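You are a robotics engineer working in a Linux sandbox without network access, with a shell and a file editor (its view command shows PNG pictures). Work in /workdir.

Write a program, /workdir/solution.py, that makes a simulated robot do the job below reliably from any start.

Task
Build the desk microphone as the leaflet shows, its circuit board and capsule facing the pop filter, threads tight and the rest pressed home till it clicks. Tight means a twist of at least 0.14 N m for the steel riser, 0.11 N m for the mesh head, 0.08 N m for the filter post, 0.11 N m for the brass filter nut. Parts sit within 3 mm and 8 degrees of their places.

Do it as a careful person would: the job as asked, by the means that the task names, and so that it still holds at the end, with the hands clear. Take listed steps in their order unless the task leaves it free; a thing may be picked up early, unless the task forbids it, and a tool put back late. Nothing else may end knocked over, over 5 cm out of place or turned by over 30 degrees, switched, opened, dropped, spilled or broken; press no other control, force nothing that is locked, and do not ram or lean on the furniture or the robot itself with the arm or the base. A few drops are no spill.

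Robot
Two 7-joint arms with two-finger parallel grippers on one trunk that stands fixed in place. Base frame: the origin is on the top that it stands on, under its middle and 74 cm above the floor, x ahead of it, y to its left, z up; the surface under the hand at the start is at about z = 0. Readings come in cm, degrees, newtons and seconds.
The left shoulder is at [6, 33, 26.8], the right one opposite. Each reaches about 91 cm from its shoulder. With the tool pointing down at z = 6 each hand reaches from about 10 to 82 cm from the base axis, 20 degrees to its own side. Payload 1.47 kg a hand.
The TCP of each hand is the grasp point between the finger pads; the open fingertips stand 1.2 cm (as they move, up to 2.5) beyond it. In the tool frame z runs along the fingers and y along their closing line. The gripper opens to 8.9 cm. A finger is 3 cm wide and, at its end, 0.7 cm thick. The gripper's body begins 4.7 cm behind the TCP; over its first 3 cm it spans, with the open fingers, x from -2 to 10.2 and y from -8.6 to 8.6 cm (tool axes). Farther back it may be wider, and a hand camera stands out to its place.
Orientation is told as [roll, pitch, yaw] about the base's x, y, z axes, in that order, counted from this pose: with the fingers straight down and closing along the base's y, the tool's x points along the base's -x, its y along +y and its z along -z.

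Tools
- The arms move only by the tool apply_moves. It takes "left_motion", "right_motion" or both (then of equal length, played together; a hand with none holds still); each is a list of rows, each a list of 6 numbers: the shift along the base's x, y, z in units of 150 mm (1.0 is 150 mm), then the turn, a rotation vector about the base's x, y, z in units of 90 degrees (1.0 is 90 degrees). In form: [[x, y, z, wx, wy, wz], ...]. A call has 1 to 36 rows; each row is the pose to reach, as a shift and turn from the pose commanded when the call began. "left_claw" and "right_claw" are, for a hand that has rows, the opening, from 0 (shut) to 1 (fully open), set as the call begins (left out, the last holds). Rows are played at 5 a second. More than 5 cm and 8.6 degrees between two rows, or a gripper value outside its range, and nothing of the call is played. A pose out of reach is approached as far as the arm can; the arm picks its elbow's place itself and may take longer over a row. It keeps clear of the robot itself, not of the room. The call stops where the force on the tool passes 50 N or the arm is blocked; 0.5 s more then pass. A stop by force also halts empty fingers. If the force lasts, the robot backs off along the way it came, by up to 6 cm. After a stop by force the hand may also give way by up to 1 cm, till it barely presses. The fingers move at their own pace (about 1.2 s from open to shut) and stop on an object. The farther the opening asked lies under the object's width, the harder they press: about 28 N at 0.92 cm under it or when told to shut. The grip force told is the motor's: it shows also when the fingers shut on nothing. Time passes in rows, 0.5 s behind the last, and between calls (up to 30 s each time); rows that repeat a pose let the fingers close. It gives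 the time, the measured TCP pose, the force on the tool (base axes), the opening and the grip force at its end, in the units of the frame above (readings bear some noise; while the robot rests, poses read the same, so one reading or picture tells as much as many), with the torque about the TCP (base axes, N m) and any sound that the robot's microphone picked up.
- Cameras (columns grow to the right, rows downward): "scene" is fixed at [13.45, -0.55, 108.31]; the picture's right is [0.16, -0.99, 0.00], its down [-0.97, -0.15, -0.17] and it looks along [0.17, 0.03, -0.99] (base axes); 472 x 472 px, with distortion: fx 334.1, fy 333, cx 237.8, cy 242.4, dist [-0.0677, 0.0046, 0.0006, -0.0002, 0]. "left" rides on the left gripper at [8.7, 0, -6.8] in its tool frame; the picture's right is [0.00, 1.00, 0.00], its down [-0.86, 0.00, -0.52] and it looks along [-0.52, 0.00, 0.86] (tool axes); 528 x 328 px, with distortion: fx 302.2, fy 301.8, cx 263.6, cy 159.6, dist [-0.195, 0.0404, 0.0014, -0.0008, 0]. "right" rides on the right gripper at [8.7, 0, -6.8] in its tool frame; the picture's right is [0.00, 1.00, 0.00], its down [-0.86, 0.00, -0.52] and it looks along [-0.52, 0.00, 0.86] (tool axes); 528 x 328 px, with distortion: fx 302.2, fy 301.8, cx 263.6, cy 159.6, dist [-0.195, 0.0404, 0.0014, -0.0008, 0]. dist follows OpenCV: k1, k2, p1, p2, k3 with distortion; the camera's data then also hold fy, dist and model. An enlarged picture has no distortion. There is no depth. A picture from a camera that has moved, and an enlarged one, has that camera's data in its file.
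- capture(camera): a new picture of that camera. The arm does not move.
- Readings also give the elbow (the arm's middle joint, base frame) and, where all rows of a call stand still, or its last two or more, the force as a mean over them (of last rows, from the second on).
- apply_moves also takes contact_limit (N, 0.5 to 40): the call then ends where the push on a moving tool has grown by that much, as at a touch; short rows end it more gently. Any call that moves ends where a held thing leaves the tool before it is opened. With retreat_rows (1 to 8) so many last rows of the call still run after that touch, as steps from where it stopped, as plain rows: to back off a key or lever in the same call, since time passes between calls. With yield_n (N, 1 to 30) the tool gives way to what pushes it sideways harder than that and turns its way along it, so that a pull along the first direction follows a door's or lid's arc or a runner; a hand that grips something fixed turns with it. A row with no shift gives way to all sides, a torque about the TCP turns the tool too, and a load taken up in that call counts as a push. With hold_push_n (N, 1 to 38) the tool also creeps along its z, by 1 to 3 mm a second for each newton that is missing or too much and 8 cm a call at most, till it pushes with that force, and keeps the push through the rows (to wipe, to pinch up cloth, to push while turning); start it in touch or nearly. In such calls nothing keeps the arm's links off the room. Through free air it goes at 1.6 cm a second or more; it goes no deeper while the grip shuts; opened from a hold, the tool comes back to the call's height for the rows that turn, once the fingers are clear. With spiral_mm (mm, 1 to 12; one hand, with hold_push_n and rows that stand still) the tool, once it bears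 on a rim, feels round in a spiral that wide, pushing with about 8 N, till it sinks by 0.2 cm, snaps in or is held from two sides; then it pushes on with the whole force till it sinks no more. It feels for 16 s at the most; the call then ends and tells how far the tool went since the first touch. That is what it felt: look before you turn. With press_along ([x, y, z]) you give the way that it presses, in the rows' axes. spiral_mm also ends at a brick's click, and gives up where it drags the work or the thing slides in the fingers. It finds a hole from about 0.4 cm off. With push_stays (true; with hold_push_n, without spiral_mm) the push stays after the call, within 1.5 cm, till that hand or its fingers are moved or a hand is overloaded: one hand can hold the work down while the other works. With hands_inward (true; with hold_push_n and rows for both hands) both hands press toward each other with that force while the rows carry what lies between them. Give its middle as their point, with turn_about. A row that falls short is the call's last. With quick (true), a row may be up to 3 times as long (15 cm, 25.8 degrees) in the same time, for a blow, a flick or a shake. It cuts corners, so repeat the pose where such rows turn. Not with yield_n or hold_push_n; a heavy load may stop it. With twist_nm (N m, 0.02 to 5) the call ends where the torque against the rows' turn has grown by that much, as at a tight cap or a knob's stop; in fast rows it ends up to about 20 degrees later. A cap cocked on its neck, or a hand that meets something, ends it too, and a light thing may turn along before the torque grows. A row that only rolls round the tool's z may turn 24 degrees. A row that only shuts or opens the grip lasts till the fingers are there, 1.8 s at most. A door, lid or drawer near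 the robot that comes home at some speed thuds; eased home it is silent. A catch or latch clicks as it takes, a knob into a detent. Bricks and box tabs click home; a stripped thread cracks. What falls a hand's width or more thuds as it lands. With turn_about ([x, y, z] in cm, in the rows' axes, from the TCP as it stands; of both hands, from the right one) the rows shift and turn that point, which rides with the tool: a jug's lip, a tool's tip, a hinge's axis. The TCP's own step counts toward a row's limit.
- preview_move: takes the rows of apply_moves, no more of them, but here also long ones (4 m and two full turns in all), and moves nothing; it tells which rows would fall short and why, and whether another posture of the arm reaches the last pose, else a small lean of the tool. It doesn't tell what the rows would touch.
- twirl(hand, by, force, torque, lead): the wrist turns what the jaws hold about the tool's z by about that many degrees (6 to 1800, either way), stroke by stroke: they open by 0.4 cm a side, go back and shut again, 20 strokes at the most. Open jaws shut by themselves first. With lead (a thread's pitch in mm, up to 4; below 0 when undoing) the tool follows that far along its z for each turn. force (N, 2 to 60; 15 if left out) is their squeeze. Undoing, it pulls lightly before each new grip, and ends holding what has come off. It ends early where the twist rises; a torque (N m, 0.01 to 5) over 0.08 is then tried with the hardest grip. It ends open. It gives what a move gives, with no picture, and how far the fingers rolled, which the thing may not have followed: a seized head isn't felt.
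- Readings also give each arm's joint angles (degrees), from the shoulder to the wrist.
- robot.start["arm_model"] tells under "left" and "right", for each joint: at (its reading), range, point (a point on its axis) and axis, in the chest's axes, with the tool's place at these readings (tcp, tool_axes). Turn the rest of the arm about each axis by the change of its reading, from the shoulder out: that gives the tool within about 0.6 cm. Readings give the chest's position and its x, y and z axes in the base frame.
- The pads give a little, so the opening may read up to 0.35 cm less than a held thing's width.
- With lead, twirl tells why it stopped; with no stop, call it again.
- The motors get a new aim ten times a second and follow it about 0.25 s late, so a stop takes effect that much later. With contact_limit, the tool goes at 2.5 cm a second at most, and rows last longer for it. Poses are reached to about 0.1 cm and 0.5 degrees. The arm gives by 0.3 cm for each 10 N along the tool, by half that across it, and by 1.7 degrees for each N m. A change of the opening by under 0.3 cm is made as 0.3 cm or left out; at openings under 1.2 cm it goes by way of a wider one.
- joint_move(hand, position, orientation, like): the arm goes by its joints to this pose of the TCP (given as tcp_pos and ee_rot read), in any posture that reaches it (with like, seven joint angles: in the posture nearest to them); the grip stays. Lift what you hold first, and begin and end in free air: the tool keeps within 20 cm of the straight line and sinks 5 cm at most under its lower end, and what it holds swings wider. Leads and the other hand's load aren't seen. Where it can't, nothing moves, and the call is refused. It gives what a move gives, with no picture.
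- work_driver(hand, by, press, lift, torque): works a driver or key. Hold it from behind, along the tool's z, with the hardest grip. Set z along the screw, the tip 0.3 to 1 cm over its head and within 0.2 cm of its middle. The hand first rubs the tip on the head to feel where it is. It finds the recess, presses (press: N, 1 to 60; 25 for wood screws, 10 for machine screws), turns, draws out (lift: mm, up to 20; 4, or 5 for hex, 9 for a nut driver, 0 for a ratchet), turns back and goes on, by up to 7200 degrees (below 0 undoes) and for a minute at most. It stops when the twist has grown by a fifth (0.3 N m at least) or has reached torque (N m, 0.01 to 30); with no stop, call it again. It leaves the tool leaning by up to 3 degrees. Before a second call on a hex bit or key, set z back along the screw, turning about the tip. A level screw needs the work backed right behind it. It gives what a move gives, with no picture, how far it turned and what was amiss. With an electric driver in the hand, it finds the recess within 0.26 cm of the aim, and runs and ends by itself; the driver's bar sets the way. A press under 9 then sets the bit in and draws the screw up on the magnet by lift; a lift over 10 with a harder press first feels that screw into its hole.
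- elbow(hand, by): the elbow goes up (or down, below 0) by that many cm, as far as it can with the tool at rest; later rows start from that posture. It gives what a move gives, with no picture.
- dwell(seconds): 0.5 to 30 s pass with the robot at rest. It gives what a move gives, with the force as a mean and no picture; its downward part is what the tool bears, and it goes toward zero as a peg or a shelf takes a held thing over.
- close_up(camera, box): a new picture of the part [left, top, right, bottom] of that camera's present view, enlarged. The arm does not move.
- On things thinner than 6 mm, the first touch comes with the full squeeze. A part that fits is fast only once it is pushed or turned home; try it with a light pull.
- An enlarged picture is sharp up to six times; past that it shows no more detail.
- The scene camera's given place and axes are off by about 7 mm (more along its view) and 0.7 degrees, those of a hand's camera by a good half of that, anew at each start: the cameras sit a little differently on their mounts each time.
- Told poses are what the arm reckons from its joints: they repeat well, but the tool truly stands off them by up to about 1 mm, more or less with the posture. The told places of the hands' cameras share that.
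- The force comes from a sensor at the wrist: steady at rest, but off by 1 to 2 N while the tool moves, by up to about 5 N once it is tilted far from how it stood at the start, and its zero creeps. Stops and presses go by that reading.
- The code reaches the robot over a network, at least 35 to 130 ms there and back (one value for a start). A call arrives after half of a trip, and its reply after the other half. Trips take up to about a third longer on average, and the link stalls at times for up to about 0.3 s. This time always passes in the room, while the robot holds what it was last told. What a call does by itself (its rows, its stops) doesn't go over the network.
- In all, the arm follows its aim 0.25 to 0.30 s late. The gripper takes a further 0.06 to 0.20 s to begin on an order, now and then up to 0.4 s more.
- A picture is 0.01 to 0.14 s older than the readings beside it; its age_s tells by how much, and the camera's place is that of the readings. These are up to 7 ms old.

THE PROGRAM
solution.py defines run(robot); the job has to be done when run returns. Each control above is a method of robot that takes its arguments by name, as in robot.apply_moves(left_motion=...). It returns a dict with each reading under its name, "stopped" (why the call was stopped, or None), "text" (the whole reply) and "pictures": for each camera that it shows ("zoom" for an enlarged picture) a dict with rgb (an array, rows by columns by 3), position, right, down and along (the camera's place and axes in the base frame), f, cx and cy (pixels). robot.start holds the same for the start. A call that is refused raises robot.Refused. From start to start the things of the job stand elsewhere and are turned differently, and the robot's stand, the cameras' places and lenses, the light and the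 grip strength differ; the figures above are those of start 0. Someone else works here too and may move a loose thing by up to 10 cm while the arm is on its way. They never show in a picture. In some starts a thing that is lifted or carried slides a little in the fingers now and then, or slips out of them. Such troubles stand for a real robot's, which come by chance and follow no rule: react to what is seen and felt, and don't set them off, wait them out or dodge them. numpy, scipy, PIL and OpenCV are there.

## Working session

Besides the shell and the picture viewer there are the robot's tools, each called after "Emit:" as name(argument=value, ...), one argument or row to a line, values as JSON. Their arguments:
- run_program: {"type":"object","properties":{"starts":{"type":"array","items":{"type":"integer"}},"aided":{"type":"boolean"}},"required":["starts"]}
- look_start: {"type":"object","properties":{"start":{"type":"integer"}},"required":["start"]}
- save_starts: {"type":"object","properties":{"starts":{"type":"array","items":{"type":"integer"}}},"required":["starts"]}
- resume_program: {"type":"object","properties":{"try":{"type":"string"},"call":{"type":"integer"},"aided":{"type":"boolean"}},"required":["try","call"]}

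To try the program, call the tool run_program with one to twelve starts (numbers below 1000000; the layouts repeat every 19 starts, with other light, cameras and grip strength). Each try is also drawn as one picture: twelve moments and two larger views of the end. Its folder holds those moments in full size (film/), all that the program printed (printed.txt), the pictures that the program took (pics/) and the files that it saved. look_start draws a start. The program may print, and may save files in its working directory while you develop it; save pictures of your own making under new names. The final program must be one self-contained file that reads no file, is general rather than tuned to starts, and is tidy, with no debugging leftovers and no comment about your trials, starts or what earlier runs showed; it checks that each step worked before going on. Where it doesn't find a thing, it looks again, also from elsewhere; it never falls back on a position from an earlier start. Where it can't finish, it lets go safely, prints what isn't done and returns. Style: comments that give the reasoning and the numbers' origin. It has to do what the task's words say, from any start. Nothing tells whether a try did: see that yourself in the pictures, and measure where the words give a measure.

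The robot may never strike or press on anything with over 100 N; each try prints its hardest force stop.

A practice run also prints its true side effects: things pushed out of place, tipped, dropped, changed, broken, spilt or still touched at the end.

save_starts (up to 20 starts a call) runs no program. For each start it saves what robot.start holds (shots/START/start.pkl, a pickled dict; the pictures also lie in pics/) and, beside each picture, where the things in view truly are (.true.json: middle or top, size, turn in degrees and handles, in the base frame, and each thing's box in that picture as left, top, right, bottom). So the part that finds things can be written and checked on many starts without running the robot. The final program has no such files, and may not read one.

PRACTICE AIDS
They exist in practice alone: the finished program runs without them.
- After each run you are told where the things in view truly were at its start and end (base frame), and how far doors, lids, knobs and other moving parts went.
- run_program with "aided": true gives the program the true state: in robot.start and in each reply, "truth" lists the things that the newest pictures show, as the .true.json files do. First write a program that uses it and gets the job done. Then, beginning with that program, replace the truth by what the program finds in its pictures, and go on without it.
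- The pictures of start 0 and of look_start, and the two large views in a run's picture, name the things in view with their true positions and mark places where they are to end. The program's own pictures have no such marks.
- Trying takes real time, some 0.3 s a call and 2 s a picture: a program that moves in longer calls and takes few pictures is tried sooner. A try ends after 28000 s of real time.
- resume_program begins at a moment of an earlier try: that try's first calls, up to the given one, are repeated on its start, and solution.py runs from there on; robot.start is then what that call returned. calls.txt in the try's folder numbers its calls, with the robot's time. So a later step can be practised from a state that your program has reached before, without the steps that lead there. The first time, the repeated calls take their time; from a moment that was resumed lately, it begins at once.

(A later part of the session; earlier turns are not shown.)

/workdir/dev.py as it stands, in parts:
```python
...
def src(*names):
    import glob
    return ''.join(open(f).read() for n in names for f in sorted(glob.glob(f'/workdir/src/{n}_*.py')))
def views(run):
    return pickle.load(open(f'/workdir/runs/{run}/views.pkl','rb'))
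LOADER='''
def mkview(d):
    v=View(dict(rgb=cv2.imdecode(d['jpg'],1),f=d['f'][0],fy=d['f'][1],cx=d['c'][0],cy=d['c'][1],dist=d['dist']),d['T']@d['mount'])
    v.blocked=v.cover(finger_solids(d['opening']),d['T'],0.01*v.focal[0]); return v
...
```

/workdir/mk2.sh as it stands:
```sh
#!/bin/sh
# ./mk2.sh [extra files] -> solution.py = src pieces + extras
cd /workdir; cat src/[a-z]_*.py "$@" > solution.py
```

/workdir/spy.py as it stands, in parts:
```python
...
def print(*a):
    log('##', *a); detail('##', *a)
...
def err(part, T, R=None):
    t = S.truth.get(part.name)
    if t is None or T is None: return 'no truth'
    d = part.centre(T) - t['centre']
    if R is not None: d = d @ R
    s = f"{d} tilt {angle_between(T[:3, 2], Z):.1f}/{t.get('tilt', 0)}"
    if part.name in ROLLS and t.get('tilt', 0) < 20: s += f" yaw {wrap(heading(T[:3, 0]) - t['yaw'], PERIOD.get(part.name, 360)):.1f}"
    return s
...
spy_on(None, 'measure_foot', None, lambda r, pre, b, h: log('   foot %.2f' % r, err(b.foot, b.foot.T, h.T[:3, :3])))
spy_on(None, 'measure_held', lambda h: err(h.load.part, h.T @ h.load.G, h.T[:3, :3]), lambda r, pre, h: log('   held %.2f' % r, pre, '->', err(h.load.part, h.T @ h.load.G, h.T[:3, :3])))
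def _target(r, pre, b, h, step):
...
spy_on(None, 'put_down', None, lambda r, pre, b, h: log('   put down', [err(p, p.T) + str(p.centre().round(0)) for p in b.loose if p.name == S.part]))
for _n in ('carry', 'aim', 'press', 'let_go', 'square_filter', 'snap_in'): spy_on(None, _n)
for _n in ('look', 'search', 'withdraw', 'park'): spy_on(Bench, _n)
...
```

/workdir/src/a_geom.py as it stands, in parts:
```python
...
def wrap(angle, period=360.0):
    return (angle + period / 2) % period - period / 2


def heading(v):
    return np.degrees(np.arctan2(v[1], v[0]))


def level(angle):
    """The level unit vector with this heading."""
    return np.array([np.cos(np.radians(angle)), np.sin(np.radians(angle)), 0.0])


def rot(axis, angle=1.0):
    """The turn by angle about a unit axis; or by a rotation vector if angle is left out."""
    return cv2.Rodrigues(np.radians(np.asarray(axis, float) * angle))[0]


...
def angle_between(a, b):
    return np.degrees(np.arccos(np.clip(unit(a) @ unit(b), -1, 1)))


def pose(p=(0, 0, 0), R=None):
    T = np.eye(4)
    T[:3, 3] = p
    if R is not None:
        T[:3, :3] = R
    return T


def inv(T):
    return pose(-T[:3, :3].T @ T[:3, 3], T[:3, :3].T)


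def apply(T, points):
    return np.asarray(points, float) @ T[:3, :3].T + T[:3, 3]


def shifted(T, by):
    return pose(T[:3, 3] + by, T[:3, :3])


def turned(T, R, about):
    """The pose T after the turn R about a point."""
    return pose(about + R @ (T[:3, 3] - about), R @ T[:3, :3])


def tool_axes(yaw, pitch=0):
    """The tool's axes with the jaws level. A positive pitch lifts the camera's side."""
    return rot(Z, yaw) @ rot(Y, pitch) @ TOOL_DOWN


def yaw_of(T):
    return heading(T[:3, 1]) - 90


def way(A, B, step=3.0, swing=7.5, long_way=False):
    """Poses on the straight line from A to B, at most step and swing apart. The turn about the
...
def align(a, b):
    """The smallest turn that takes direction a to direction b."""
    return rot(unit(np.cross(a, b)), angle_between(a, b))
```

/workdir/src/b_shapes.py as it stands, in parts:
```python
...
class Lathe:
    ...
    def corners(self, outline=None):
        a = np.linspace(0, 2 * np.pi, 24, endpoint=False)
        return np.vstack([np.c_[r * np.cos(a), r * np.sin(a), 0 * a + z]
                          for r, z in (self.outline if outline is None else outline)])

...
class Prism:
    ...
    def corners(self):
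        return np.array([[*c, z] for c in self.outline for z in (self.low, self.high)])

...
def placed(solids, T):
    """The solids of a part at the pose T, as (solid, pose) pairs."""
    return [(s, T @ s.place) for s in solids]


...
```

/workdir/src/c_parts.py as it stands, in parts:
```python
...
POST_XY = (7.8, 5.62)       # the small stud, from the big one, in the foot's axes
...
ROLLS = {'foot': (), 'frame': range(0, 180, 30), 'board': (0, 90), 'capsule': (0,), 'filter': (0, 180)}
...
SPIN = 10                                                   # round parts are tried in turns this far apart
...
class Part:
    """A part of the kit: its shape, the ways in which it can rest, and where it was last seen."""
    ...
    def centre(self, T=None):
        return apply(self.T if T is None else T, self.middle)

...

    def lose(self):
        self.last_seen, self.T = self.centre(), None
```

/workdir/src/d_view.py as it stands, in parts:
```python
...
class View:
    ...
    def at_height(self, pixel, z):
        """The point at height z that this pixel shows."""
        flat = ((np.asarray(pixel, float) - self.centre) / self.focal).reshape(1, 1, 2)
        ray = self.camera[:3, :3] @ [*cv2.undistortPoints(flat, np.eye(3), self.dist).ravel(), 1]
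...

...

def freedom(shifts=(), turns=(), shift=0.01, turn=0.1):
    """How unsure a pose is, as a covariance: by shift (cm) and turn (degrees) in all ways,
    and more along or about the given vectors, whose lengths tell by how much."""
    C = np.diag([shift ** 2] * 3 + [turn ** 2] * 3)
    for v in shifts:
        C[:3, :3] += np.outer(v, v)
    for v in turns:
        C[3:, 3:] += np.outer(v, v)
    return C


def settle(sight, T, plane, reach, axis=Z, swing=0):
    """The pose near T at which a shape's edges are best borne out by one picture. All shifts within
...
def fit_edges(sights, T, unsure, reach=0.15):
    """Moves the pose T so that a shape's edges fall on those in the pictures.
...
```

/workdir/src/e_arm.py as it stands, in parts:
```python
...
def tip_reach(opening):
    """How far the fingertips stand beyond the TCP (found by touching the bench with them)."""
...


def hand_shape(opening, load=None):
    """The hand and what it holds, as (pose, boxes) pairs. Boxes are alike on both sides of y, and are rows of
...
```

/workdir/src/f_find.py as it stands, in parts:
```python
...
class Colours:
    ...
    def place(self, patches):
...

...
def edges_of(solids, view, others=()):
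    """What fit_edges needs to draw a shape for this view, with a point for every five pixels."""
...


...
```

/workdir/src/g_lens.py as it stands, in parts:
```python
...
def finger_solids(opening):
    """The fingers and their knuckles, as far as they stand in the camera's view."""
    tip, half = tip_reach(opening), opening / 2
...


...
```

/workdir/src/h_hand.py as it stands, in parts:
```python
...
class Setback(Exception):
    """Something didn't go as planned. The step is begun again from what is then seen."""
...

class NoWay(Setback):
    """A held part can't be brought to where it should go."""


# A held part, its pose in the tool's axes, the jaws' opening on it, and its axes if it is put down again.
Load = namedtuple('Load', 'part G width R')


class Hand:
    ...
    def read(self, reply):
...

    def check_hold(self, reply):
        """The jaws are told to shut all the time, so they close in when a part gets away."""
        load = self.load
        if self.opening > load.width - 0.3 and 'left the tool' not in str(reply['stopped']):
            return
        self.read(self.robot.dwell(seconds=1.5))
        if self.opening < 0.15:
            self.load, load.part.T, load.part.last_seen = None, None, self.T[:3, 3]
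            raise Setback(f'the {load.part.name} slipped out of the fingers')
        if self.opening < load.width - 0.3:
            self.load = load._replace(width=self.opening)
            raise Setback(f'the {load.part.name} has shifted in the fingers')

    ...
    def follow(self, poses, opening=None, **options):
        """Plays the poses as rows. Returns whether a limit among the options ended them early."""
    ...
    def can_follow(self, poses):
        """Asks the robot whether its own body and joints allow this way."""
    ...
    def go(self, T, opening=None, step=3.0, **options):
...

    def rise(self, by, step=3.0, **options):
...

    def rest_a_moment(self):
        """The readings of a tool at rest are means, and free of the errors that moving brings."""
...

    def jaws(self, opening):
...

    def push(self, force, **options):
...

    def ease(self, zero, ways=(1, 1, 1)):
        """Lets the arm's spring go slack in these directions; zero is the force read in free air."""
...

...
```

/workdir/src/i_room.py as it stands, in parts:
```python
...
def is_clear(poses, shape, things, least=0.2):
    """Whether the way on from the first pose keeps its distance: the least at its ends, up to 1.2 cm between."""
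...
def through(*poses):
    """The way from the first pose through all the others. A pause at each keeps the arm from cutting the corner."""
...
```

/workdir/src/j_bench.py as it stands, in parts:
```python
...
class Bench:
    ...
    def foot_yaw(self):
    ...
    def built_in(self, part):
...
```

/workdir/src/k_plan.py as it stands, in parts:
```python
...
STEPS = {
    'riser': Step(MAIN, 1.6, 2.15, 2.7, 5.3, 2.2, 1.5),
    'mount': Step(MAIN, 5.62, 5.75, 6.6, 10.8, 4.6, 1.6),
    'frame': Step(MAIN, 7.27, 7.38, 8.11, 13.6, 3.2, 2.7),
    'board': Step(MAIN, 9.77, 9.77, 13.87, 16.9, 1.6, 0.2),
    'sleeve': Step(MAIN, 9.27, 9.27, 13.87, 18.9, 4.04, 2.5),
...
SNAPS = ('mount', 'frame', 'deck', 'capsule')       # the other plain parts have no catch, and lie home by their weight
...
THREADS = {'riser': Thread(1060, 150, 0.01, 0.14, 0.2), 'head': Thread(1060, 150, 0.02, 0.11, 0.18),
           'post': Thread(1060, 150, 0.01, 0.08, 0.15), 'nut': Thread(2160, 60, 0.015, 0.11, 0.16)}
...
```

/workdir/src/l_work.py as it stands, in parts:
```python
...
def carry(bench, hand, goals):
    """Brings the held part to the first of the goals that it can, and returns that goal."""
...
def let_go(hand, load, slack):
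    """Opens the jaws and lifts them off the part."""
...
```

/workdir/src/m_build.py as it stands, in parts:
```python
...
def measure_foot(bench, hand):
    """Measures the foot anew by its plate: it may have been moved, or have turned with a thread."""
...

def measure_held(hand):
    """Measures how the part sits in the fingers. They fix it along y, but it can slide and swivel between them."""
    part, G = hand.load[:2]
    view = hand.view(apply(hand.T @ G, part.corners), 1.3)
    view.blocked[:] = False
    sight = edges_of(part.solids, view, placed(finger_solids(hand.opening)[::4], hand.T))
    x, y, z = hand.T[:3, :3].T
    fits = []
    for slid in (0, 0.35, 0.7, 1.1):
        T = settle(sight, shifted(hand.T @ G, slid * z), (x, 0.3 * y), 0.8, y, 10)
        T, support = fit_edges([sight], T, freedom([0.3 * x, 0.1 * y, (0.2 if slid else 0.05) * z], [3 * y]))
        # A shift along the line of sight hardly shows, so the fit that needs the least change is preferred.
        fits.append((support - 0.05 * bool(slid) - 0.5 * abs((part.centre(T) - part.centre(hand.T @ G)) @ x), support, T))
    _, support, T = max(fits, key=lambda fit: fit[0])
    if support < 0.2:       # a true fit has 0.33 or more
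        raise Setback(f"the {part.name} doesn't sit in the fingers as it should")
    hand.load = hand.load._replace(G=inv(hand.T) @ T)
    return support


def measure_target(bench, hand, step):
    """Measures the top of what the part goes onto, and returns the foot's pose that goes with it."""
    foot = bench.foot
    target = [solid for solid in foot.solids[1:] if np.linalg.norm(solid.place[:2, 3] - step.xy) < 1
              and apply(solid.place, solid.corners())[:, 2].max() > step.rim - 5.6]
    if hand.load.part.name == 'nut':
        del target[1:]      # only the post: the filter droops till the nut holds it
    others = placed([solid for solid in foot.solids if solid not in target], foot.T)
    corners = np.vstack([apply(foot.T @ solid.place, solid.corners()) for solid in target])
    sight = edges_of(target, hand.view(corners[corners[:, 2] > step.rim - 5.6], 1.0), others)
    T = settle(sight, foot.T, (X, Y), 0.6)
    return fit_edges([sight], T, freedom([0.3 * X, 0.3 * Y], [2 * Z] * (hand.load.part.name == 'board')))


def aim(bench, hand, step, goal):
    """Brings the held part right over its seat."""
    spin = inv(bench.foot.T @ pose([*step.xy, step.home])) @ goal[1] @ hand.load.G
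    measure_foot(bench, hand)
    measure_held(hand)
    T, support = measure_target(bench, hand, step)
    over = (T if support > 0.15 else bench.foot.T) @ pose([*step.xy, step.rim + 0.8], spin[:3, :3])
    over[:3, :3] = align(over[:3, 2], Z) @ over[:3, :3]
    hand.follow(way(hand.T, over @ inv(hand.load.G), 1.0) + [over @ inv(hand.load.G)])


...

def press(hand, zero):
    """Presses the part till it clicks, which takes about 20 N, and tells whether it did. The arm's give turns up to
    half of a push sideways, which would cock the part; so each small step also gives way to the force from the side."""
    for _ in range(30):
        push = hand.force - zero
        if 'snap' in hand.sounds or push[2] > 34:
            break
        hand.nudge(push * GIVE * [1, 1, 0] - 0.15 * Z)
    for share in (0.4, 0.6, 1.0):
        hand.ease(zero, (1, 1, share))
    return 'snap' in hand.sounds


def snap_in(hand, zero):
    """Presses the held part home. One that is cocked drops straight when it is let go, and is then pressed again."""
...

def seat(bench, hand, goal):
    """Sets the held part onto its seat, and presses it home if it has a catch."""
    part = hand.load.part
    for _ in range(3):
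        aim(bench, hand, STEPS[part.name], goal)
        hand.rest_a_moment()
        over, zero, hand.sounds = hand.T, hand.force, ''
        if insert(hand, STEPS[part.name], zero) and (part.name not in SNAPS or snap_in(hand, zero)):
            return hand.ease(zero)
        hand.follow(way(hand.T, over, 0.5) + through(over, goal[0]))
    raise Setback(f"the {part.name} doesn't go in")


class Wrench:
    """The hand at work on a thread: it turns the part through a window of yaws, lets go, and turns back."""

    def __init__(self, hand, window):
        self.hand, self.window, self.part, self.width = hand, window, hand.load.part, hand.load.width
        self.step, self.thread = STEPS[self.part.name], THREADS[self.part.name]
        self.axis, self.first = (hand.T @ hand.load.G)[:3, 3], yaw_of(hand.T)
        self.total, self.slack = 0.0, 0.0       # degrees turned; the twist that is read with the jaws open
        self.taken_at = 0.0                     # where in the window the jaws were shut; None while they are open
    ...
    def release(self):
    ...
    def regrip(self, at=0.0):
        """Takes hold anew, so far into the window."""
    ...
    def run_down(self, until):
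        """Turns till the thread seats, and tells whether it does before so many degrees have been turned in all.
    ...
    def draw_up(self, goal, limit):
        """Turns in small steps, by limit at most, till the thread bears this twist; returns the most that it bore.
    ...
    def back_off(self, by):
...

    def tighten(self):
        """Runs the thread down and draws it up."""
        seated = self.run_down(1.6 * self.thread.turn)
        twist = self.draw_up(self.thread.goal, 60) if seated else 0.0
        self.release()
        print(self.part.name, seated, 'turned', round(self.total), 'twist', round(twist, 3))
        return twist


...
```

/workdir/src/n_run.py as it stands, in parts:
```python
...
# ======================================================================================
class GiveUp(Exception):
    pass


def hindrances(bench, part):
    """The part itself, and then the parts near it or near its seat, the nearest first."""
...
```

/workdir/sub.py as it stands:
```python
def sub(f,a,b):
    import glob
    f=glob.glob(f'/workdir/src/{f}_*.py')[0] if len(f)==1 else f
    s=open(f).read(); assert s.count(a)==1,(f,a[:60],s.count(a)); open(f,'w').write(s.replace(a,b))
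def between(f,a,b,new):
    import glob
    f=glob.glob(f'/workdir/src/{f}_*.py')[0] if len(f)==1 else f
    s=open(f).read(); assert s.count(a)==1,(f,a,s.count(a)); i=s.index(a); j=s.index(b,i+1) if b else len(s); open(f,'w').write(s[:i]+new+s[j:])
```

View /tmp/m.png

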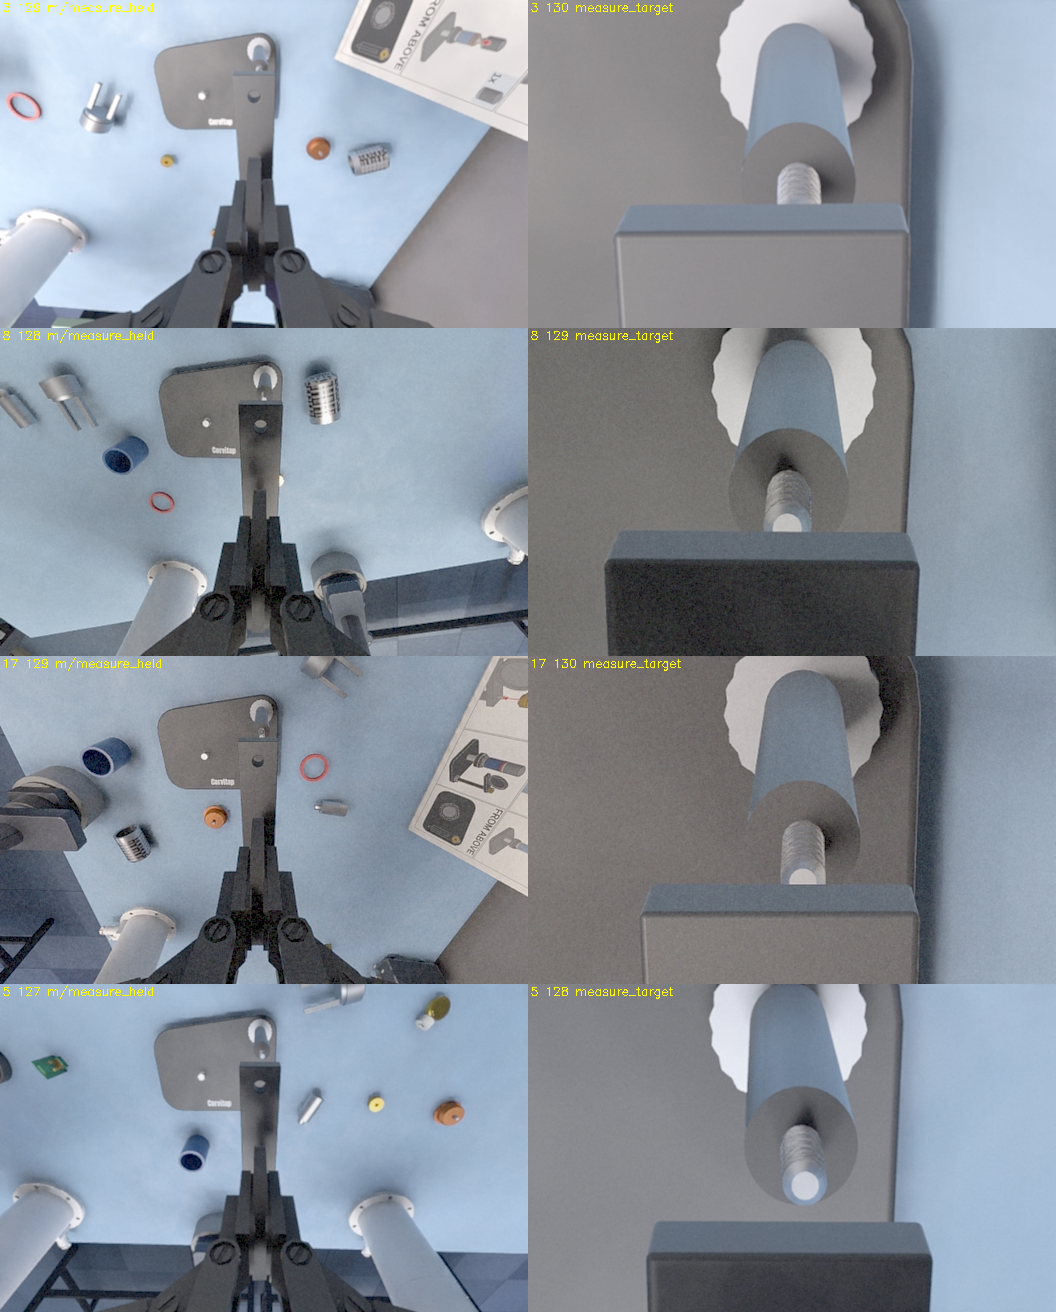

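```bash
cd /workdir && cat held.py stats.py; for r in 033 034; do grep -h -B3 "   held" runs/${r}_start*/log.txt | grep -E "held" | wc -l; done; python3 stats.py 033 | head -40
```

```text
import re,sys,glob,numpy as np
n=0
for f in sorted(sum([glob.glob(f'runs/{r}_*/log.txt') for r in sys.argv[1:]],[])):
    part=None
    for l in open(f):
        m=re.search(r'TAKE (\w+)',l)
        if m: part=m[1]
        if '   held ' in l and 'truth' not in l:
            a,b=[np.array(x.split(),float) for x in re.findall(r'\[([-\d. ]+)\]',l)[-2:]]; n+=1
            if abs(a).max()>0.27 or abs(b).max()>0.27 or abs(a-b)[2]>0.13: print(f[5:-8],part,l.strip()[:140])
print(n)
import re,sys,glob,collections,numpy as np
D=collections.defaultdict(list)
for f in sorted(sum([glob.glob(f'runs/{r}_*/log.txt') for r in sys.argv[1:]],[])):
    part=None
    for l in open(f):
        m=re.search(r'TAKE (\w+)',l)
        if m: part=m[1]
        m=re.search(r'inserted (\w+) in (\d+) calls; z (\S+)',l)
        if m: D[part,'ins'].append(f"{m[3]}/{m[2]}"+('' if m[1]=='True' else '!'))
        for k in ('foot','held','target'):
            m=re.search(rf'   {k} (\d\.\d+)',l)
            if m: D[part,k].append(float(m[1]))
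for p in 'riser mount frame board sleeve deck capsule ring head post filter nut'.split():
    print(p,' '.join(D[p,'ins']),'|',' '.join(f"{k} {min(D[p,k]):.2f}-{np.median(D[p,k]):.2f}" for k in ('foot','held','target') if D[p,k]))
102
42
riser -0.33/3 -0.12/3 -0.14/3 -0.17/7 -0.36/3 -0.11/7 -0.10/7 -0.00/3 -0.11/3 -0.06/3 -0.11/3 | foot 0.39-0.48 held 0.54-0.59 target 0.50-0.60
mount -0.09/3 0.06/3 0.01/7 -0.06/3 -0.06/3 -0.05/3 0.01/7 -0.02/3 0.01/3 -0.00/3 | foot 0.44-0.55 held 0.55-0.64 target 0.38-0.56
frame -0.02/7 0.01/3 0.00/3 -0.05/7 -0.05/7 0.01/3 -0.04/3 0.06/3 0.01/7 0.04/7 | foot 0.50-0.55 held 0.54-0.57 target 0.39-0.45
board -0.04/3 -0.01/3 0.03/10 -0.01/3 -0.06/3 -0.05/3 -0.03/3 -0.02/3 -0.03/6 | foot 0.50-0.58 held 0.40-0.44 target 0.43-0.49
sleeve -0.14/3 -0.06/3 -0.00/3 -0.09/4 -0.06/3 -0.13/3 -0.05/3 -0.06/3 -0.08/3 | foot 0.42-0.48 held 0.64-0.70 target 0.33-0.39
deck -0.18/3 -0.00/3 -0.04/3 -0.14/3 -0.03/3 -0.07/3 0.20/3 -0.04/3 | foot 0.47-0.53 held 0.54-0.58 target 0.28-0.38
capsule -0.00/7 0.03/3 0.02/3 0.06/3 0.02/7 0.03/7 0.09/7 0.01/3 | foot 0.49-0.53 held 0.33-0.40 target 0.37-0.46
ring -0.01/4 0.04/6 -0.03/6 0.24/3 -0.05/6 0.13/3 -0.04/10 0.19/3 | foot 0.51-0.55 held 0.62-0.73 target 0.44-0.49
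head -0.14/3 0.00/3 -0.05/3 -0.06/3 -0.03/3 0.04/3 -0.06/3 0.02/3 | foot 0.47-0.54 held 0.40-0.47 target 0.42-0.52
post 0.24/3 -0.07/3 -0.07/3 -0.10/3 -0.08/3 -0.03/3 -0.02/3 -0.04/3 | foot 0.53-0.62 held 0.44-0.50 target 0.46-0.55
filter 0.00/3 0.06/3 0.15/3 0.17/3 0.06/3 0.10/3 0.13/3 | foot 0.50-0.53 held 0.50-0.56 target 0.22-0.31
nut -0.03/3 -0.21/3 -0.02/3 -0.06/3 -0.11/7 0.00/3 | foot 0.27-0.45 held 0.44-0.52 target 0.32-0.38
```

```bash
cd /workdir && grep -E "^\[(13[0-9]|14[0-2]) " runs/034_start3/detail.txt | cut -c1-200; grep -E "^\[(12[89]|13[0-5]) " runs/034_start5/detail.txt | cut -c1-200; grep -E "^\[(12[6-9]|13[0-5]) " runs/034_start1/detail.txt | cut -c1-200; awk '/TAKE filter/,/TAKE nut/' runs/034_start1/log.txt | cut -c1-150 | head -8
```

```text
[131 218s] aim a l 6 {} [42.1   4.55 22.98] [  0.1  -2.6 -79.1] F [-0.3 -0.3 -0.4] tz -0.01 w 0.55 | [42.0, 5.3, 20.5] 11.0 2 
[132 219s] build_in d l 0 {'seconds': 0.6} [42.1   4.54 22.98] [  0.1  -2.6 -79.1] F [-0.3 -0.2 -0.3] tz 0.0 w 0.55 | [42.0, 5.3, 20.5] 11.0 2 
[133 220s] insert a l 23 {'contact_limit': 3} [42.15  4.51 22.55] [  0.1  -2.5 -79.1] F [-0.5  0.   1. ] tz 0.01 w 0.55 | [42.0, 5.2, 20.0] 11.0 2 stopped in row 5 (left hand): the force on the tool c
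[134 222s] insert a l 6 {'hold_push_n': 5} [42.19  4.48 22.53] [  0.1  -2.3 -79. ] F [-1.3  0.4  4. ] tz 0.03 w 0.55 | [42.0, 5.2, 20.0] 11.0 2 
[135 239s] insert a l 6 {'hold_push_n': 8, 'spiral_mm': 3} [42.23  4.39 21.87] [  0.3  -2.5 -77.5] F [-0.1  0.   7.9] tz -0.02 w 0.55 | [42.0, 5.6, 19.6] 12.0 7 
[136 240s] insert a l 3 {} [42.16  4.47 21.89] [  0.4  -2.5 -78. ] F [ 0.1 -1.5  2.7] tz -0.02 w 0.55 | [41.9, 5.7, 19.6] 12.0 7 
[137 242s] insert a l 15 {'contact_limit': 3} [42.16  4.47 21.89] [  0.3  -2.4 -78. ] F [-0.2 -0.6  1.3] tz -0.01 w 0.55 | [41.9, 5.7, 19.6] 12.0 7 stopped in row 3 (left hand): the force on the tool 
[138 243s] insert a l 6 {'hold_push_n': 5} [42.12  4.42 21.87] [  0.5  -2.3 -78. ] F [0.3 0.2 4.1] tz -0.03 w 0.55 | [41.9, 5.7, 19.6] 12.0 7 
[139 260s] insert a l 6 {'hold_push_n': 8, 'spiral_mm': 3} [42.    4.3  21.54] [  0.4  -2.6 -75.3] F [ 0.8 -1.7  7.2] tz -0.04 w 0.55 | [41.7, 5.8, 19.4] 15.0 12 
[140 262s] insert a l 3 {} [41.92  4.42 21.59] [  0.   -2.6 -74.8] F [ 0.9 -1.8  2.6] tz -0.04 w 0.55 | [41.6, 5.9, 19.4] 15.0 12 
[141 263s] insert a l 13 {'contact_limit': 3} [41.93  4.43 21.58] [ -0.1  -2.5 -74.8] F [-0.1 -0.6  1.2] tz -0.01 w 0.55 | [41.6, 5.9, 19.4] 15.0 12 stopped in row 3 (left hand): the force on the tool
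[142 264s] insert a l 6 {'hold_push_n': 5} [41.97  4.4  21.57] [  0.   -2.3 -74.8] F [-0.8 -0.1  5.2] tz 0.0 w 0.55 | [41.6, 5.9, 19.4] 15.0 12 
[129 208s] aim a r 6 {} [34.71 -7.   22.8 ] [   0.2    1.3 -177.9] F [ 0.1  0.1 -0.3] tz -0.01 w 0.56 | [35.7, -7.0, 20.4] -88.0 1 
[130 210s] build_in d r 0 {'seconds': 0.6} [34.71 -6.99 22.83] [   0.2    1.3 -177.9] F [ 0.   0.2 -0.2] tz 0.0 w 0.56 | [35.7, -7.0, 20.4] -88.0 1 
[131 214s] insert a r 23 {'contact_limit': 3} [34.72 -6.95 20.06] [   0.2    1.3 -177.9] F [-0.4  0.1  0.4] tz -0.01 w 0.56 | [35.7, -6.9, 17.6] -88.0 1 stopped in row 21 (right hand): the force on th
[132 216s] insert a r 6 {'hold_push_n': 5} [34.72 -6.95 20.05] [   0.1    1.5 -177.8] F [-2.2  0.   4. ] tz -0.02 w 0.56 | [35.7, -6.9, 17.6] -88.0 1 
[133 218s] insert a r 3 {} [34.69 -6.94 20.03] [   0.1    1.7 -177.9] F [-0.3 -0.1  3. ] tz -0.02 w 0.56 | [35.7, -6.9, 17.6] -88.0 2 
[134 219s] build_in a r 3 {} [34.63 -6.94 20.03] [   0.1    1.7 -177.9] F [1.  0.3 2.7] tz 0.0 w 0.56 | [35.6, -6.9, 17.6] -88.0 2 
[135 220s] let_go a r 1 {'right_claw': 0.18} [34.66 -7.05 19.9 ] [   0.2    1.7 -177.9] F [0.1 0.  0.1] tz -0.01 w 1.59 | [35.2, -7.0, 17.1] -88.0 11 
[128 211s] take a l 2 {} [44.29  9.24 13.3 ] [-0.2 -0.4 10.2] F [0.1 0.1 0. ] tz -0.01 w 2.4 | [43.4, 9.1, 3.9] 101.0 0 
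[129 214s] take a l 14 {'contact_limit': 5} [44.33  9.28  6.34] [-0.1 -0.1 10.4] F [0.2 0.1 0. ] tz 0.0 w 2.4 | [43.4, 9.1, 3.9] 101.0 0 
[130 216s] take a l 1 {'left_claw': 0.0} [44.33  9.28  6.33] [-0.1 -0.1 10.4] F [0.2 0.2 0. ] tz 0.0 w 0.56 | [43.4, 9.1, 3.9] 101.0 0 
[132 221s] carry a l 21 {} [43.72 30.02 27.49] [-0.2  0.   2.5] F [ 0.1  0.3 -0.4] tz 0.0 w 0.61 | [42.5, 30.0, 22.4] 93.0 6 
[116 197s] TAKE filter left next_grips at [44.3  9.3  6.3] yaw 10 lean 0 w 0.56/2.36
[124 205s]    confirm riser True 1 1.02 [-0.16 -0.09  0.  ] tilt 90.0/90
[127 208s]    confirm filter True 11 1.37 [ 0.01 -0.08  0.04] tilt 0.0/0 yaw -0.7
[130 216s]    taken w 0.56 [ 0.01 -0.07  0.05] tilt 0.0/0 yaw -0.7
[133 221s]    foot 0.81 [ 0.06 -0.18  0.21] tilt 0.3/0 yaw -0.6
[134 221s]    held 0.29 [-0.25 -0.12 -2.6 ] tilt 0.2/6 yaw -0.6 -> [-0.13 -0.1  -2.28] tilt 8.0/6 yaw -0.6
[135 221s]    target 0.28 [ 0.16 -0.08  0.36]
[138 231s]    MOVES foot [42.5, 23.4, 1.5] -> [42.2, 23.4, 2.1] tilt 11 build_in/insert
```

```bash
cd /workdir && grep -H "MOVES" runs/03[34]_start*/log.txt | grep -v build_in | sed -e 's/runs\///; s/\/log.txt//' | awk '{k=$1" "$4; if(k!=p) print; p=k}' | cut -c1-150 | head -50; grep -H "slipped\|shifted in" runs/03[34]_start*/log.txt | cut -c1-120
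```

```text
033_start2:[1600 2314s]    MOVES filter [39.4, -0.6, 3.9] -> [39.3, -0.6, 33.3] tilt 1 park/withdraw
033_start2:[1601 2318s]    MOVES filter [39.3, -0.6, 33.3] -> [-14.0, 61.6, 38.1] tilt 1 park
033_start3:[128 237s]    MOVES mount [34.9, 29.5, 1.3] -> [33.9, 35.0, 1.3] tilt 0 take
033_start4:[492 868s]    MOVES sleeve [38.2, 28.2, 2.5] -> [37.9, 28.6, 2.5] tilt 0 put_down/let_go
033_start6:[696 1107s]    MOVES deck [19.4, -8.5, 1.4] -> [24.9, -15.8, 1.4] tilt 0 take
033_start7:[80 136s]    MOVES riser [29.1, 44.9, 1.1] -> [28.8, 51.9, 1.1] tilt 90 take
034_start8:[196 443s]    MOVES nut [24.3, 6.1, 0.7] -> [26.0, 11.4, 0.7] tilt 0 take
runs/033_start0/log.txt:[674 1000s] ## Setback: the capsule slipped out of the fingers.
runs/033_start10/log.txt:[583 832s] ## Setback: the frame has shifted in the fingers.
runs/033_start2/log.txt:[79 136s] ## Setback: the riser slipped out of the fingers.
runs/033_start4/log.txt:[588 1039s] ## Setback: the deck slipped out of the fingers.
runs/033_start8/log.txt:[291 678s] ## Setback: the ring slipped out of the fingers.
runs/034_start12/log.txt:[162 261s] ## Setback: the nut slipped out of the fingers.
runs/034_start15/log.txt:[191 313s] ## Setback: the nut slipped out of the fingers.
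```

```bash
cd /workdir
cp src/m_build.py /tmp/m_build_034.py
cat > /tmp/e.py <<'E'
from sub import *
sub('d','''def freedom(shifts=(), turns=(), shift=0.01, turn=0.1):
    """How unsure a pose is, as a covariance: by shift (cm) and turn (degrees) in all ways,
    and more along or about the given vectors, whose lengths tell by how much."""
    C = np.diag([shift ** 2] * 3 + [turn ** 2] * 3)
    for v in shifts:
        C[:3, :3] += np.outer(v, v)
    for v in turns:
        C[3:, 3:] += np.outer(v, v)
    return C
''','''def freedom(shifts=(), turns=(), shift=0.01, turn=0.1, lever=(0, 0, 0)):
    """How unsure a pose is, as a covariance: by shift (cm) and turn (degrees) in all ways, and more along
    or about the given vectors, whose lengths tell by how much. The lever leads from the turns' pivot to the pose."""
    ways = [np.r_[v, 0, 0, 0] for v in shifts] + [np.r_[np.cross(np.radians(v), lever), v] for v in turns]
    return np.diag([shift ** 2] * 3 + [turn ** 2] * 3) + sum(np.outer(v, v) for v in ways)
''')
between('m','def measure_held(hand):','def measure_target','''def measure_held(hand, within=np.inf):
    """Measures how the part sits in the fingers, or just its stretch within so many cm of its axis.
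    They fix it along y, but it can slide and swivel between them."""
    part, held = hand.load.part, hand.T @ hand.load.G
    view = hand.view(apply(held, part.corners[np.hypot(*part.corners.T[:2]) < within]), 1.3)
    view.blocked[:] = False
    held = hand.T @ hand.load.G
    sight = edges_of(part.solids, view, placed(finger_solids(hand.opening)[::4], hand.T))
    x, y, z = hand.T[:3, :3].T
    depth = part.height + (held[2, 3] - hand.height) + tip_reach(hand.opening)      # of its top between the fingers
    fits = []
    for slid in np.arange(0, 0.1 if within < np.inf else np.clip(depth - 0.3, 0.1, 3.6), 0.35):
        T = settle(sight, shifted(held, slid * z), (x, 0.3 * y), 0.8, y, 10)
        T, support = fit_edges([sight], T, freedom([0.3 * x, 0.1 * y, (0.2 if slid else 0.05) * z], [3 * y],
                                                   lever=(T - hand.T)[:3, 3] @ x * x))
        # A shift along the line of sight hardly shows, so the fit that needs the least change is preferred.
        fits.append((support - 0.05 * bool(slid) - 0.5 * abs((part.centre(T) - part.centre(held)) @ x), support, T))
    _, support, T = max(fits, key=lambda fit: fit[0])
    if support < 0.2:       # a true fit has 0.33 or more
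        raise Setback(f"the {part.name} doesn't sit in the fingers as it should")
    hand.load = hand.load._replace(G=inv(hand.T) @ T)
    return support


''')
between('m','def aim(bench','def press(','''def measure_seated(bench, hand, part, turns=(0,), droop=0):
    """Looks for a part on its seat, turned by one of these angles. Returns by how much it is, or None if it isn't there."""
    foot, step = bench.foot, STEPS[part.name]
    seats = [foot.T @ pose([*step.xy, step.home], rot(Z, turn) @ rot(X, droop)) for turn in turns]
    view = hand.view(np.vstack([apply(T, part.corners) for T in seats]), 0.8)
    sight = edges_of(part.solids, view, placed(foot.solids, foot.T))
    unsure = freedom([0.2 * X, 0.2 * Y, 0.02 * droop * Z], [2 * Z * (part.name in ROLLS)], turn=0.5 + 0.1 * droop)
    fits = [fit_edges([sight], settle(sight, T, (X, Y), 0.4, Z, 3 * (len(turns) > 1)), unsure) for T in seats]
    T, support = max(fits, key=lambda fit: fit[1])
    print('seated', part.name, round(support, 2))
    return wrap(heading(T[:3, 0]) - bench.foot_yaw()) if support > 0.2 else None


def aim(bench, hand, step, goal):
    """Brings the held part right over its seat, and tells whether it got there without touching anything."""
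    spin = inv(bench.foot.T @ pose([*step.xy, step.home])) @ goal[1] @ hand.load.G

    def hover(foot, back=0.0):
        T = foot @ pose([*step.xy, step.rim + 0.8], spin[:3, :3]) @ pose(-back * Y)
        T = pose(T[:3, 3], align(T[:3, 2], Z) @ T[:3, :3]) @ inv(hand.load.G)
        return not hand.follow(way(hand.T, T, 0.5) + [T], contact_limit=5)

    measure_foot(bench, hand)
    measure_held(hand)
    if hand.load.part.name == 'filter':     # its arm hides the stud; drawn back, it shows the hole right beside it
        if not hover(bench.foot.T, 1.7):
            return False
        measure_held(hand, 2.0)
    T, support = measure_target(bench, hand, step)
    return hover(T if support > 0.15 else bench.foot.T)


def insert(hand, step, zero):
    """Lowers the part till it sits, and tells whether it does. Where it stops short, it is pushed
    lightly, and then felt round with. Its height is known to about 0.1 cm."""
    def short():
        return (hand.T @ hand.load.G)[2, 3] - step.sits

    over = hand.T
    allowed = min(0.25, 0.4 * (step.rim - step.sits))       # the deck's rim is only 0.27 cm over its seat
    for k in range(7):
        if not hand.rise(-short() - 0.6, step=0.15, contact_limit=3):
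            return False        # there is nothing under it
        before = short()
        hand.push(4.5)
        stuck = short() > max(allowed, before - 0.2)
        if stuck and hand.load.part.name == 'filter':       # the spiral's 8 N would swivel it in the jaws
            hand.follow(through(hand.T, over, shifted(over, 0.18 * level(yaw_of(over) + 120 * k + 60 * (k > 2)))))
            continue
        if stuck:
            hand.push(8, spiral_mm=3)
            allowed = 0.25
        if short() < allowed:
            hand.ease(zero, (1, 1, 0))
            return short() > -0.5
        hand.ease(zero)
    return False


''')
between('m','def seat(bench','class Wrench','''def seat(bench, hand, goal):
    """Sets the held part onto its seat, and presses it home if it has a catch."""
    part = hand.load.part
    for _ in range(3):
        aimed = aim(bench, hand, STEPS[part.name], goal)
        hand.rest_a_moment()
        over, zero, hand.sounds = hand.T, hand.force, ''
        if aimed and insert(hand, STEPS[part.name], zero) and (part.name not in SNAPS or snap_in(hand, zero)):
            return hand.ease(zero)
        hand.follow(way(hand.T, over, 0.5) + through(over, shifted(over, Z * (goal[0] - over)[2, 3]), goal[0]))
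    raise Setback(f"the {part.name} doesn't go in")


''')
between('m','    def tighten(self):',None,'''    def tighten(self, goal):
        """Runs the thread down and draws it up; returns the twist that it bore."""
        twist = self.draw_up(goal, 60) if self.run_down(1.6 * self.thread.turn) else 0.0
        self.release()
        print(self.part.name, 'turned', round(self.total), 'twist', round(twist, 3))
        return twist

    def lift_off(self, by):
        self.release()
        self.hand.rise(self.part.height - self.step.tips + by, step=1.0)


def filter_error(bench, hand):
    """By how many degrees the filter is turned from its place, going by a picture from over the nut."""
    hand.jaws(7.2)
    measure_foot(bench, hand)
    error = measure_seated(bench, hand, next(part for part in bench.seats if part.name == 'filter'), range(-35, 21, 5))
    if error is None:
        raise GiveUp("the filter can't be made out under its nut")
    return error


def way_to_square(bench, hand, error):
    """The way from over the nut to where the open jaws stand on both sides of the disc's right place, and the way back.
    They take in a disc that is 15 degrees off; one that is farther off is pushed along."""
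    things = bench.things(hand, [part for part in bench.seats if part.name == 'filter'])
    for half in sorted((90, -90), key=lambda half: abs(wrap(bench.foot_yaw() + half - yaw_of(hand.T)))):
        first, last = (bench.foot.T @ pose([*POST_XY, 0], rot(Z, turn)) @ pose([0, -5.0, 20.7], tool_axes(half))
                       for turn in (error - np.clip(error, -15, 15), 0))
        there, back = (through(hand.T, shifted(T, Z * (hand.height - T[2, 3])), T) for T in (first, last))
        there, back = there + through(first, last), back[::-1] + [hand.T]
        if is_clear([hand.T] + there, hand_shape(6.0), things, -0.5) and hand.can_follow(there):
            return there, back
    raise GiveUp("the filter is askew, and there is no way to turn it")


def fasten_filter(bench, wrench):
    """The nut drags the filter round as it comes down, and draws the post further in as it begins to bear. So it is
    first drawn up by half. Then it is slackened and the filter squared, till that stays so under the full twist."""
    hand, twist = wrench.hand, wrench.tighten(0.7 * wrench.thread.goal)
    for k in range(5):
        if twist == 0:
            break
        wrench.lift_off(6)
        error = filter_error(bench, hand)
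        if abs(error) > (2 if k < 3 else 4):        # at 4 degrees its middle is 3 mm out of place
            there, back = way_to_square(bench, hand, error)
            over_nut = hand.T
            hand.jaws(3.0)
            wrench.back_off(100)
            wrench.lift_off(6)
            hand.follow(through(hand.T, over_nut), 6.0)
            hand.follow(there)
            hand.jaws(0)
            hand.rest_a_moment()
            hand.jaws(3.0)
            hand.follow(back)
        elif k > 0:
            return twist
        hand.jaws(3.0)
        wrench.regrip()
        twist = wrench.tighten(wrench.thread.goal)
    return 0.0


def screw_in(bench, hand, goal):
    load = hand.load
    wrench = Wrench(hand, SPIN * (len(goal) - 2))
    twist = fasten_filter(bench, wrench) if load.part.name == 'nut' else wrench.tighten(wrench.thread.goal)
    if twist < wrench.thread.tight + 0.01:
        raise GiveUp(f"the {load.part.name} doesn't get tight")
    if load.part.name != 'nut':
        wrench.lift_off(1)


def build_in(bench, hand):
    part = hand.load.part
    goal = carry(bench, hand, seat_goals)
    seat(bench, hand, goal)
    part.lose()
    if part.name in THREADS:
        screw_in(bench, hand, goal)
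    else:
        let_go(hand, hand.load, 1.0)
        turns, droop = (range(-20, 21, 5), 11) if part.name == 'filter' else ((0,), 0)      # it droops till the nut holds it
        if part.name not in SNAPS and measure_seated(bench, hand, part, turns, droop) is None:
            raise Setback(f"the {part.name} hasn't stayed on its seat")
    bench.built_in(part)


''')
sub('n','''class GiveUp(Exception):
    pass


''','')
sub('h','''class NoWay(Setback):
    """A held part can't be brought to where it should go."""
''','''class NoWay(Setback):
    """A held part can't be brought to where it should go."""


class GiveUp(Exception):
    """The job can't be finished."""
''')
sub('spy.py',"'square_filter', ","")
sub('spy.py',"lambda h: err(h.load.part, h.T @ h.load.G, h.T[:3, :3]), lambda r, pre, h: log","lambda h, *a: err(h.load.part, h.T @ h.load.G, h.T[:3, :3]), lambda r, pre, h, *a: log")
sub('spy.py',"for _n in ('carry', 'aim',","for _n in ('carry', 'measure_seated', 'aim',")
E
python3 /tmp/e.py && cat > nutexp.py <<'E'
def shut_in(bench): return []
_work_on = work_on
def work_on(bench, part):
    if part.name in ('post', 'filter', 'nut'): _work_on(bench, part)
E
cat > /tmp/t.py <<'E'
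# offline: re-run measure_held on recorded views
from dev import *
import re,time
exec(src(*'abcdefghijklm')); exec(LOADER)
class H: pass
for f in sorted(glob.glob('runs/034_start*')+glob.glob('runs/033_start[0-5]')):
    run=f[5:]
    try: V=views(run)
    except Exception: continue
    out=[]
    for d in V:
        if d['tag'].endswith('measure_held'):
            h=H(); P=Part(d['load'][0]); h.load=Load(P,*d['load'][1:]); h.T=d['T']; h.opening=d['opening']; h.height=h.T[2,3]; h.view=lambda *a,d=d: mkview(d)
            t=d['truth'].get(P.name)
            if t is None: continue
            t0=time.time()
            try: s=measure_held(h)
            except Setback: s=-1
            e=(P.centre(h.T@h.load.G)-t['centre'])@h.T[:3,:3]
            if abs(e).max()>0.25 or s<0.35: print(run,d['n'],P.name,round(s,2),e.round(2),'tilt %.0f/%d'%(angle_between((h.T@h.load.G)[:3,2],Z),t['tilt']),'%.1fs'%(time.time()-t0))
E
OMP_NUM_THREADS=1 timeout 550 python3 -c "import sys; sys.path.insert(0,'.'); exec(open('/tmp/t.py').read())"
```

```text
033_start0 1373 post 0.5 [ 0.28 -0.06 -0.2 ] tilt 1/0 0.3s
033_start4 682 capsule 0.33 [ 0.07 -0.05  0.04] tilt 1/0 0.3s
033_start5 814 capsule 0.34 [0.11 0.06 0.02] tilt 0/0 0.3s
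034_start1 134 filter 0.54 [-0.23 -0.13  0.57] tilt 7/6 0.5s
034_start1 141 filter 0.22 [-1.66 -0.1   0.91] tilt 12/52 0.4s
034_start17 61 post 0.48 [ 0.43  0.02 -0.13] tilt 2/0 0.3s
034_start17 159 filter 0.25 [-0.99  0.14  2.12] tilt 6/18 0.5s
034_start2 127 filter 0.42 [-0.16  0.04  0.37] tilt 8/6 0.4s
034_start2 157 filter 0.49 [-0.2  -0.02  0.39] tilt 13/10 0.4s
034_start3 159 filter -1 [-1.23 -0.1   1.02] tilt 2/24 0.4s
034_start3 226 filter 0.29 [-1.24 -0.05  1.02] tilt 19/20 0.4s
034_start8 158 filter -1 [-1.05 -0.21  0.8 ] tilt 1/20 0.4s
```

```bash
cd /workdir && cat > /tmp/e.py <<'E'
from sub import *
sub('m','''    depth = part.height + (held[2, 3] - hand.height) + tip_reach(hand.opening)      # of its top between the fingers
    fits = []
    for slid in np.arange(0, 0.1 if within < np.inf else np.clip(depth - 0.3, 0.1, 3.6), 0.35):
        T = settle(sight, shifted(held, slid * z), (x, 0.3 * y), 0.8, y, 10)
        T, support = fit_edges([sight], T, freedom([0.3 * x, 0.1 * y, (0.2 if slid else 0.05) * z], [3 * y],
                                                   lever=(T - hand.T)[:3, 3] @ x * x))
''','''    depth = part.height + (held[2, 3] - hand.height) + tip_reach(hand.opening)      # of its top between the fingers
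    fits = []
    for slid in np.arange(0, np.clip(depth - 0.3, 0.1, 0.1 if within < np.inf else 3.6), 0.35):
        T = settle(sight, shifted(held, slid * z), (x, 0.3 * y), 0.8, y, 10)
        shifts = [0.3 * x, 0.1 * y, (0.2 if slid or within < np.inf else 0.05) * z]
        T, support = fit_edges([sight], T, freedom(shifts, [3 * y], lever=(T - hand.T)[:3, 3] @ x * x))
''')
sub('m','''        there, back = (through(hand.T, shifted(T, Z * (hand.height - T[2, 3])), T) for T in (first, last))
        there, back = there + through(first, last), back[::-1] + [hand.T]
        if is_clear([hand.T] + there, hand_shape(6.0), things, -0.5) and hand.can_follow(there):
            return there, back
''','''        poses = through(hand.T, at_height(first, hand.height), first, last)
        if is_clear([hand.T] + poses, hand_shape(6.0), things, -0.5) and hand.can_follow(poses):
            return poses
''')
sub('m',"stand on both sides of the disc's right place, and the way back.","stand on both sides of the disc's right place.")
sub('m','''            there, back = way_to_square(bench, hand, error)
            over_nut = hand.T
''','''            over_nut, to_disc = hand.T, way_to_square(bench, hand, error)
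''')
sub('m','''            hand.follow(there)
            hand.jaws(0)
            hand.rest_a_moment()
            hand.jaws(3.0)
            hand.follow(back)
''','''            if not hand.follow(to_disc, contact_limit=6):
                hand.jaws(0)
                hand.rest_a_moment()
                hand.jaws(3.0)
            hand.follow(through(hand.T, at_height(hand.T, over_nut[2, 3]), over_nut))
''')
sub('m',"through(over, shifted(over, Z * (goal[0] - over)[2, 3]), goal[0])","through(over, at_height(over, goal[0][2, 3]), goal[0])")
sub('a','''def turned(T, R, about):''','''def at_height(T, z):
    return pose([*T[:2, 3], z], T[:3, :3])


def turned(T, R, about):''')
sub('c','''    def lose(self):
        self.last_seen, self.T = self.centre(), None
''','''    def lose(self, near=None):
        self.last_seen, self.T = self.centre() if near is None else near, None
''')
sub('m',"    part.lose()\n    if part.name in THREADS","    part.lose(hand.T[:3, 3])        # unless it proves to be built in\n    if part.name in THREADS")
sub('h',"            self.load, load.part.T, load.part.last_seen = None, None, self.T[:3, 3]\n","            self.load = None\n            load.part.lose(self.T[:3, 3])\n")
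E
python3 /tmp/e.py && cat spy.py nutexp.py > /tmp/spy2.py && ./mk2.sh /tmp/spy2.py && python3 -c "import solution"
```

```text
(no output)
```

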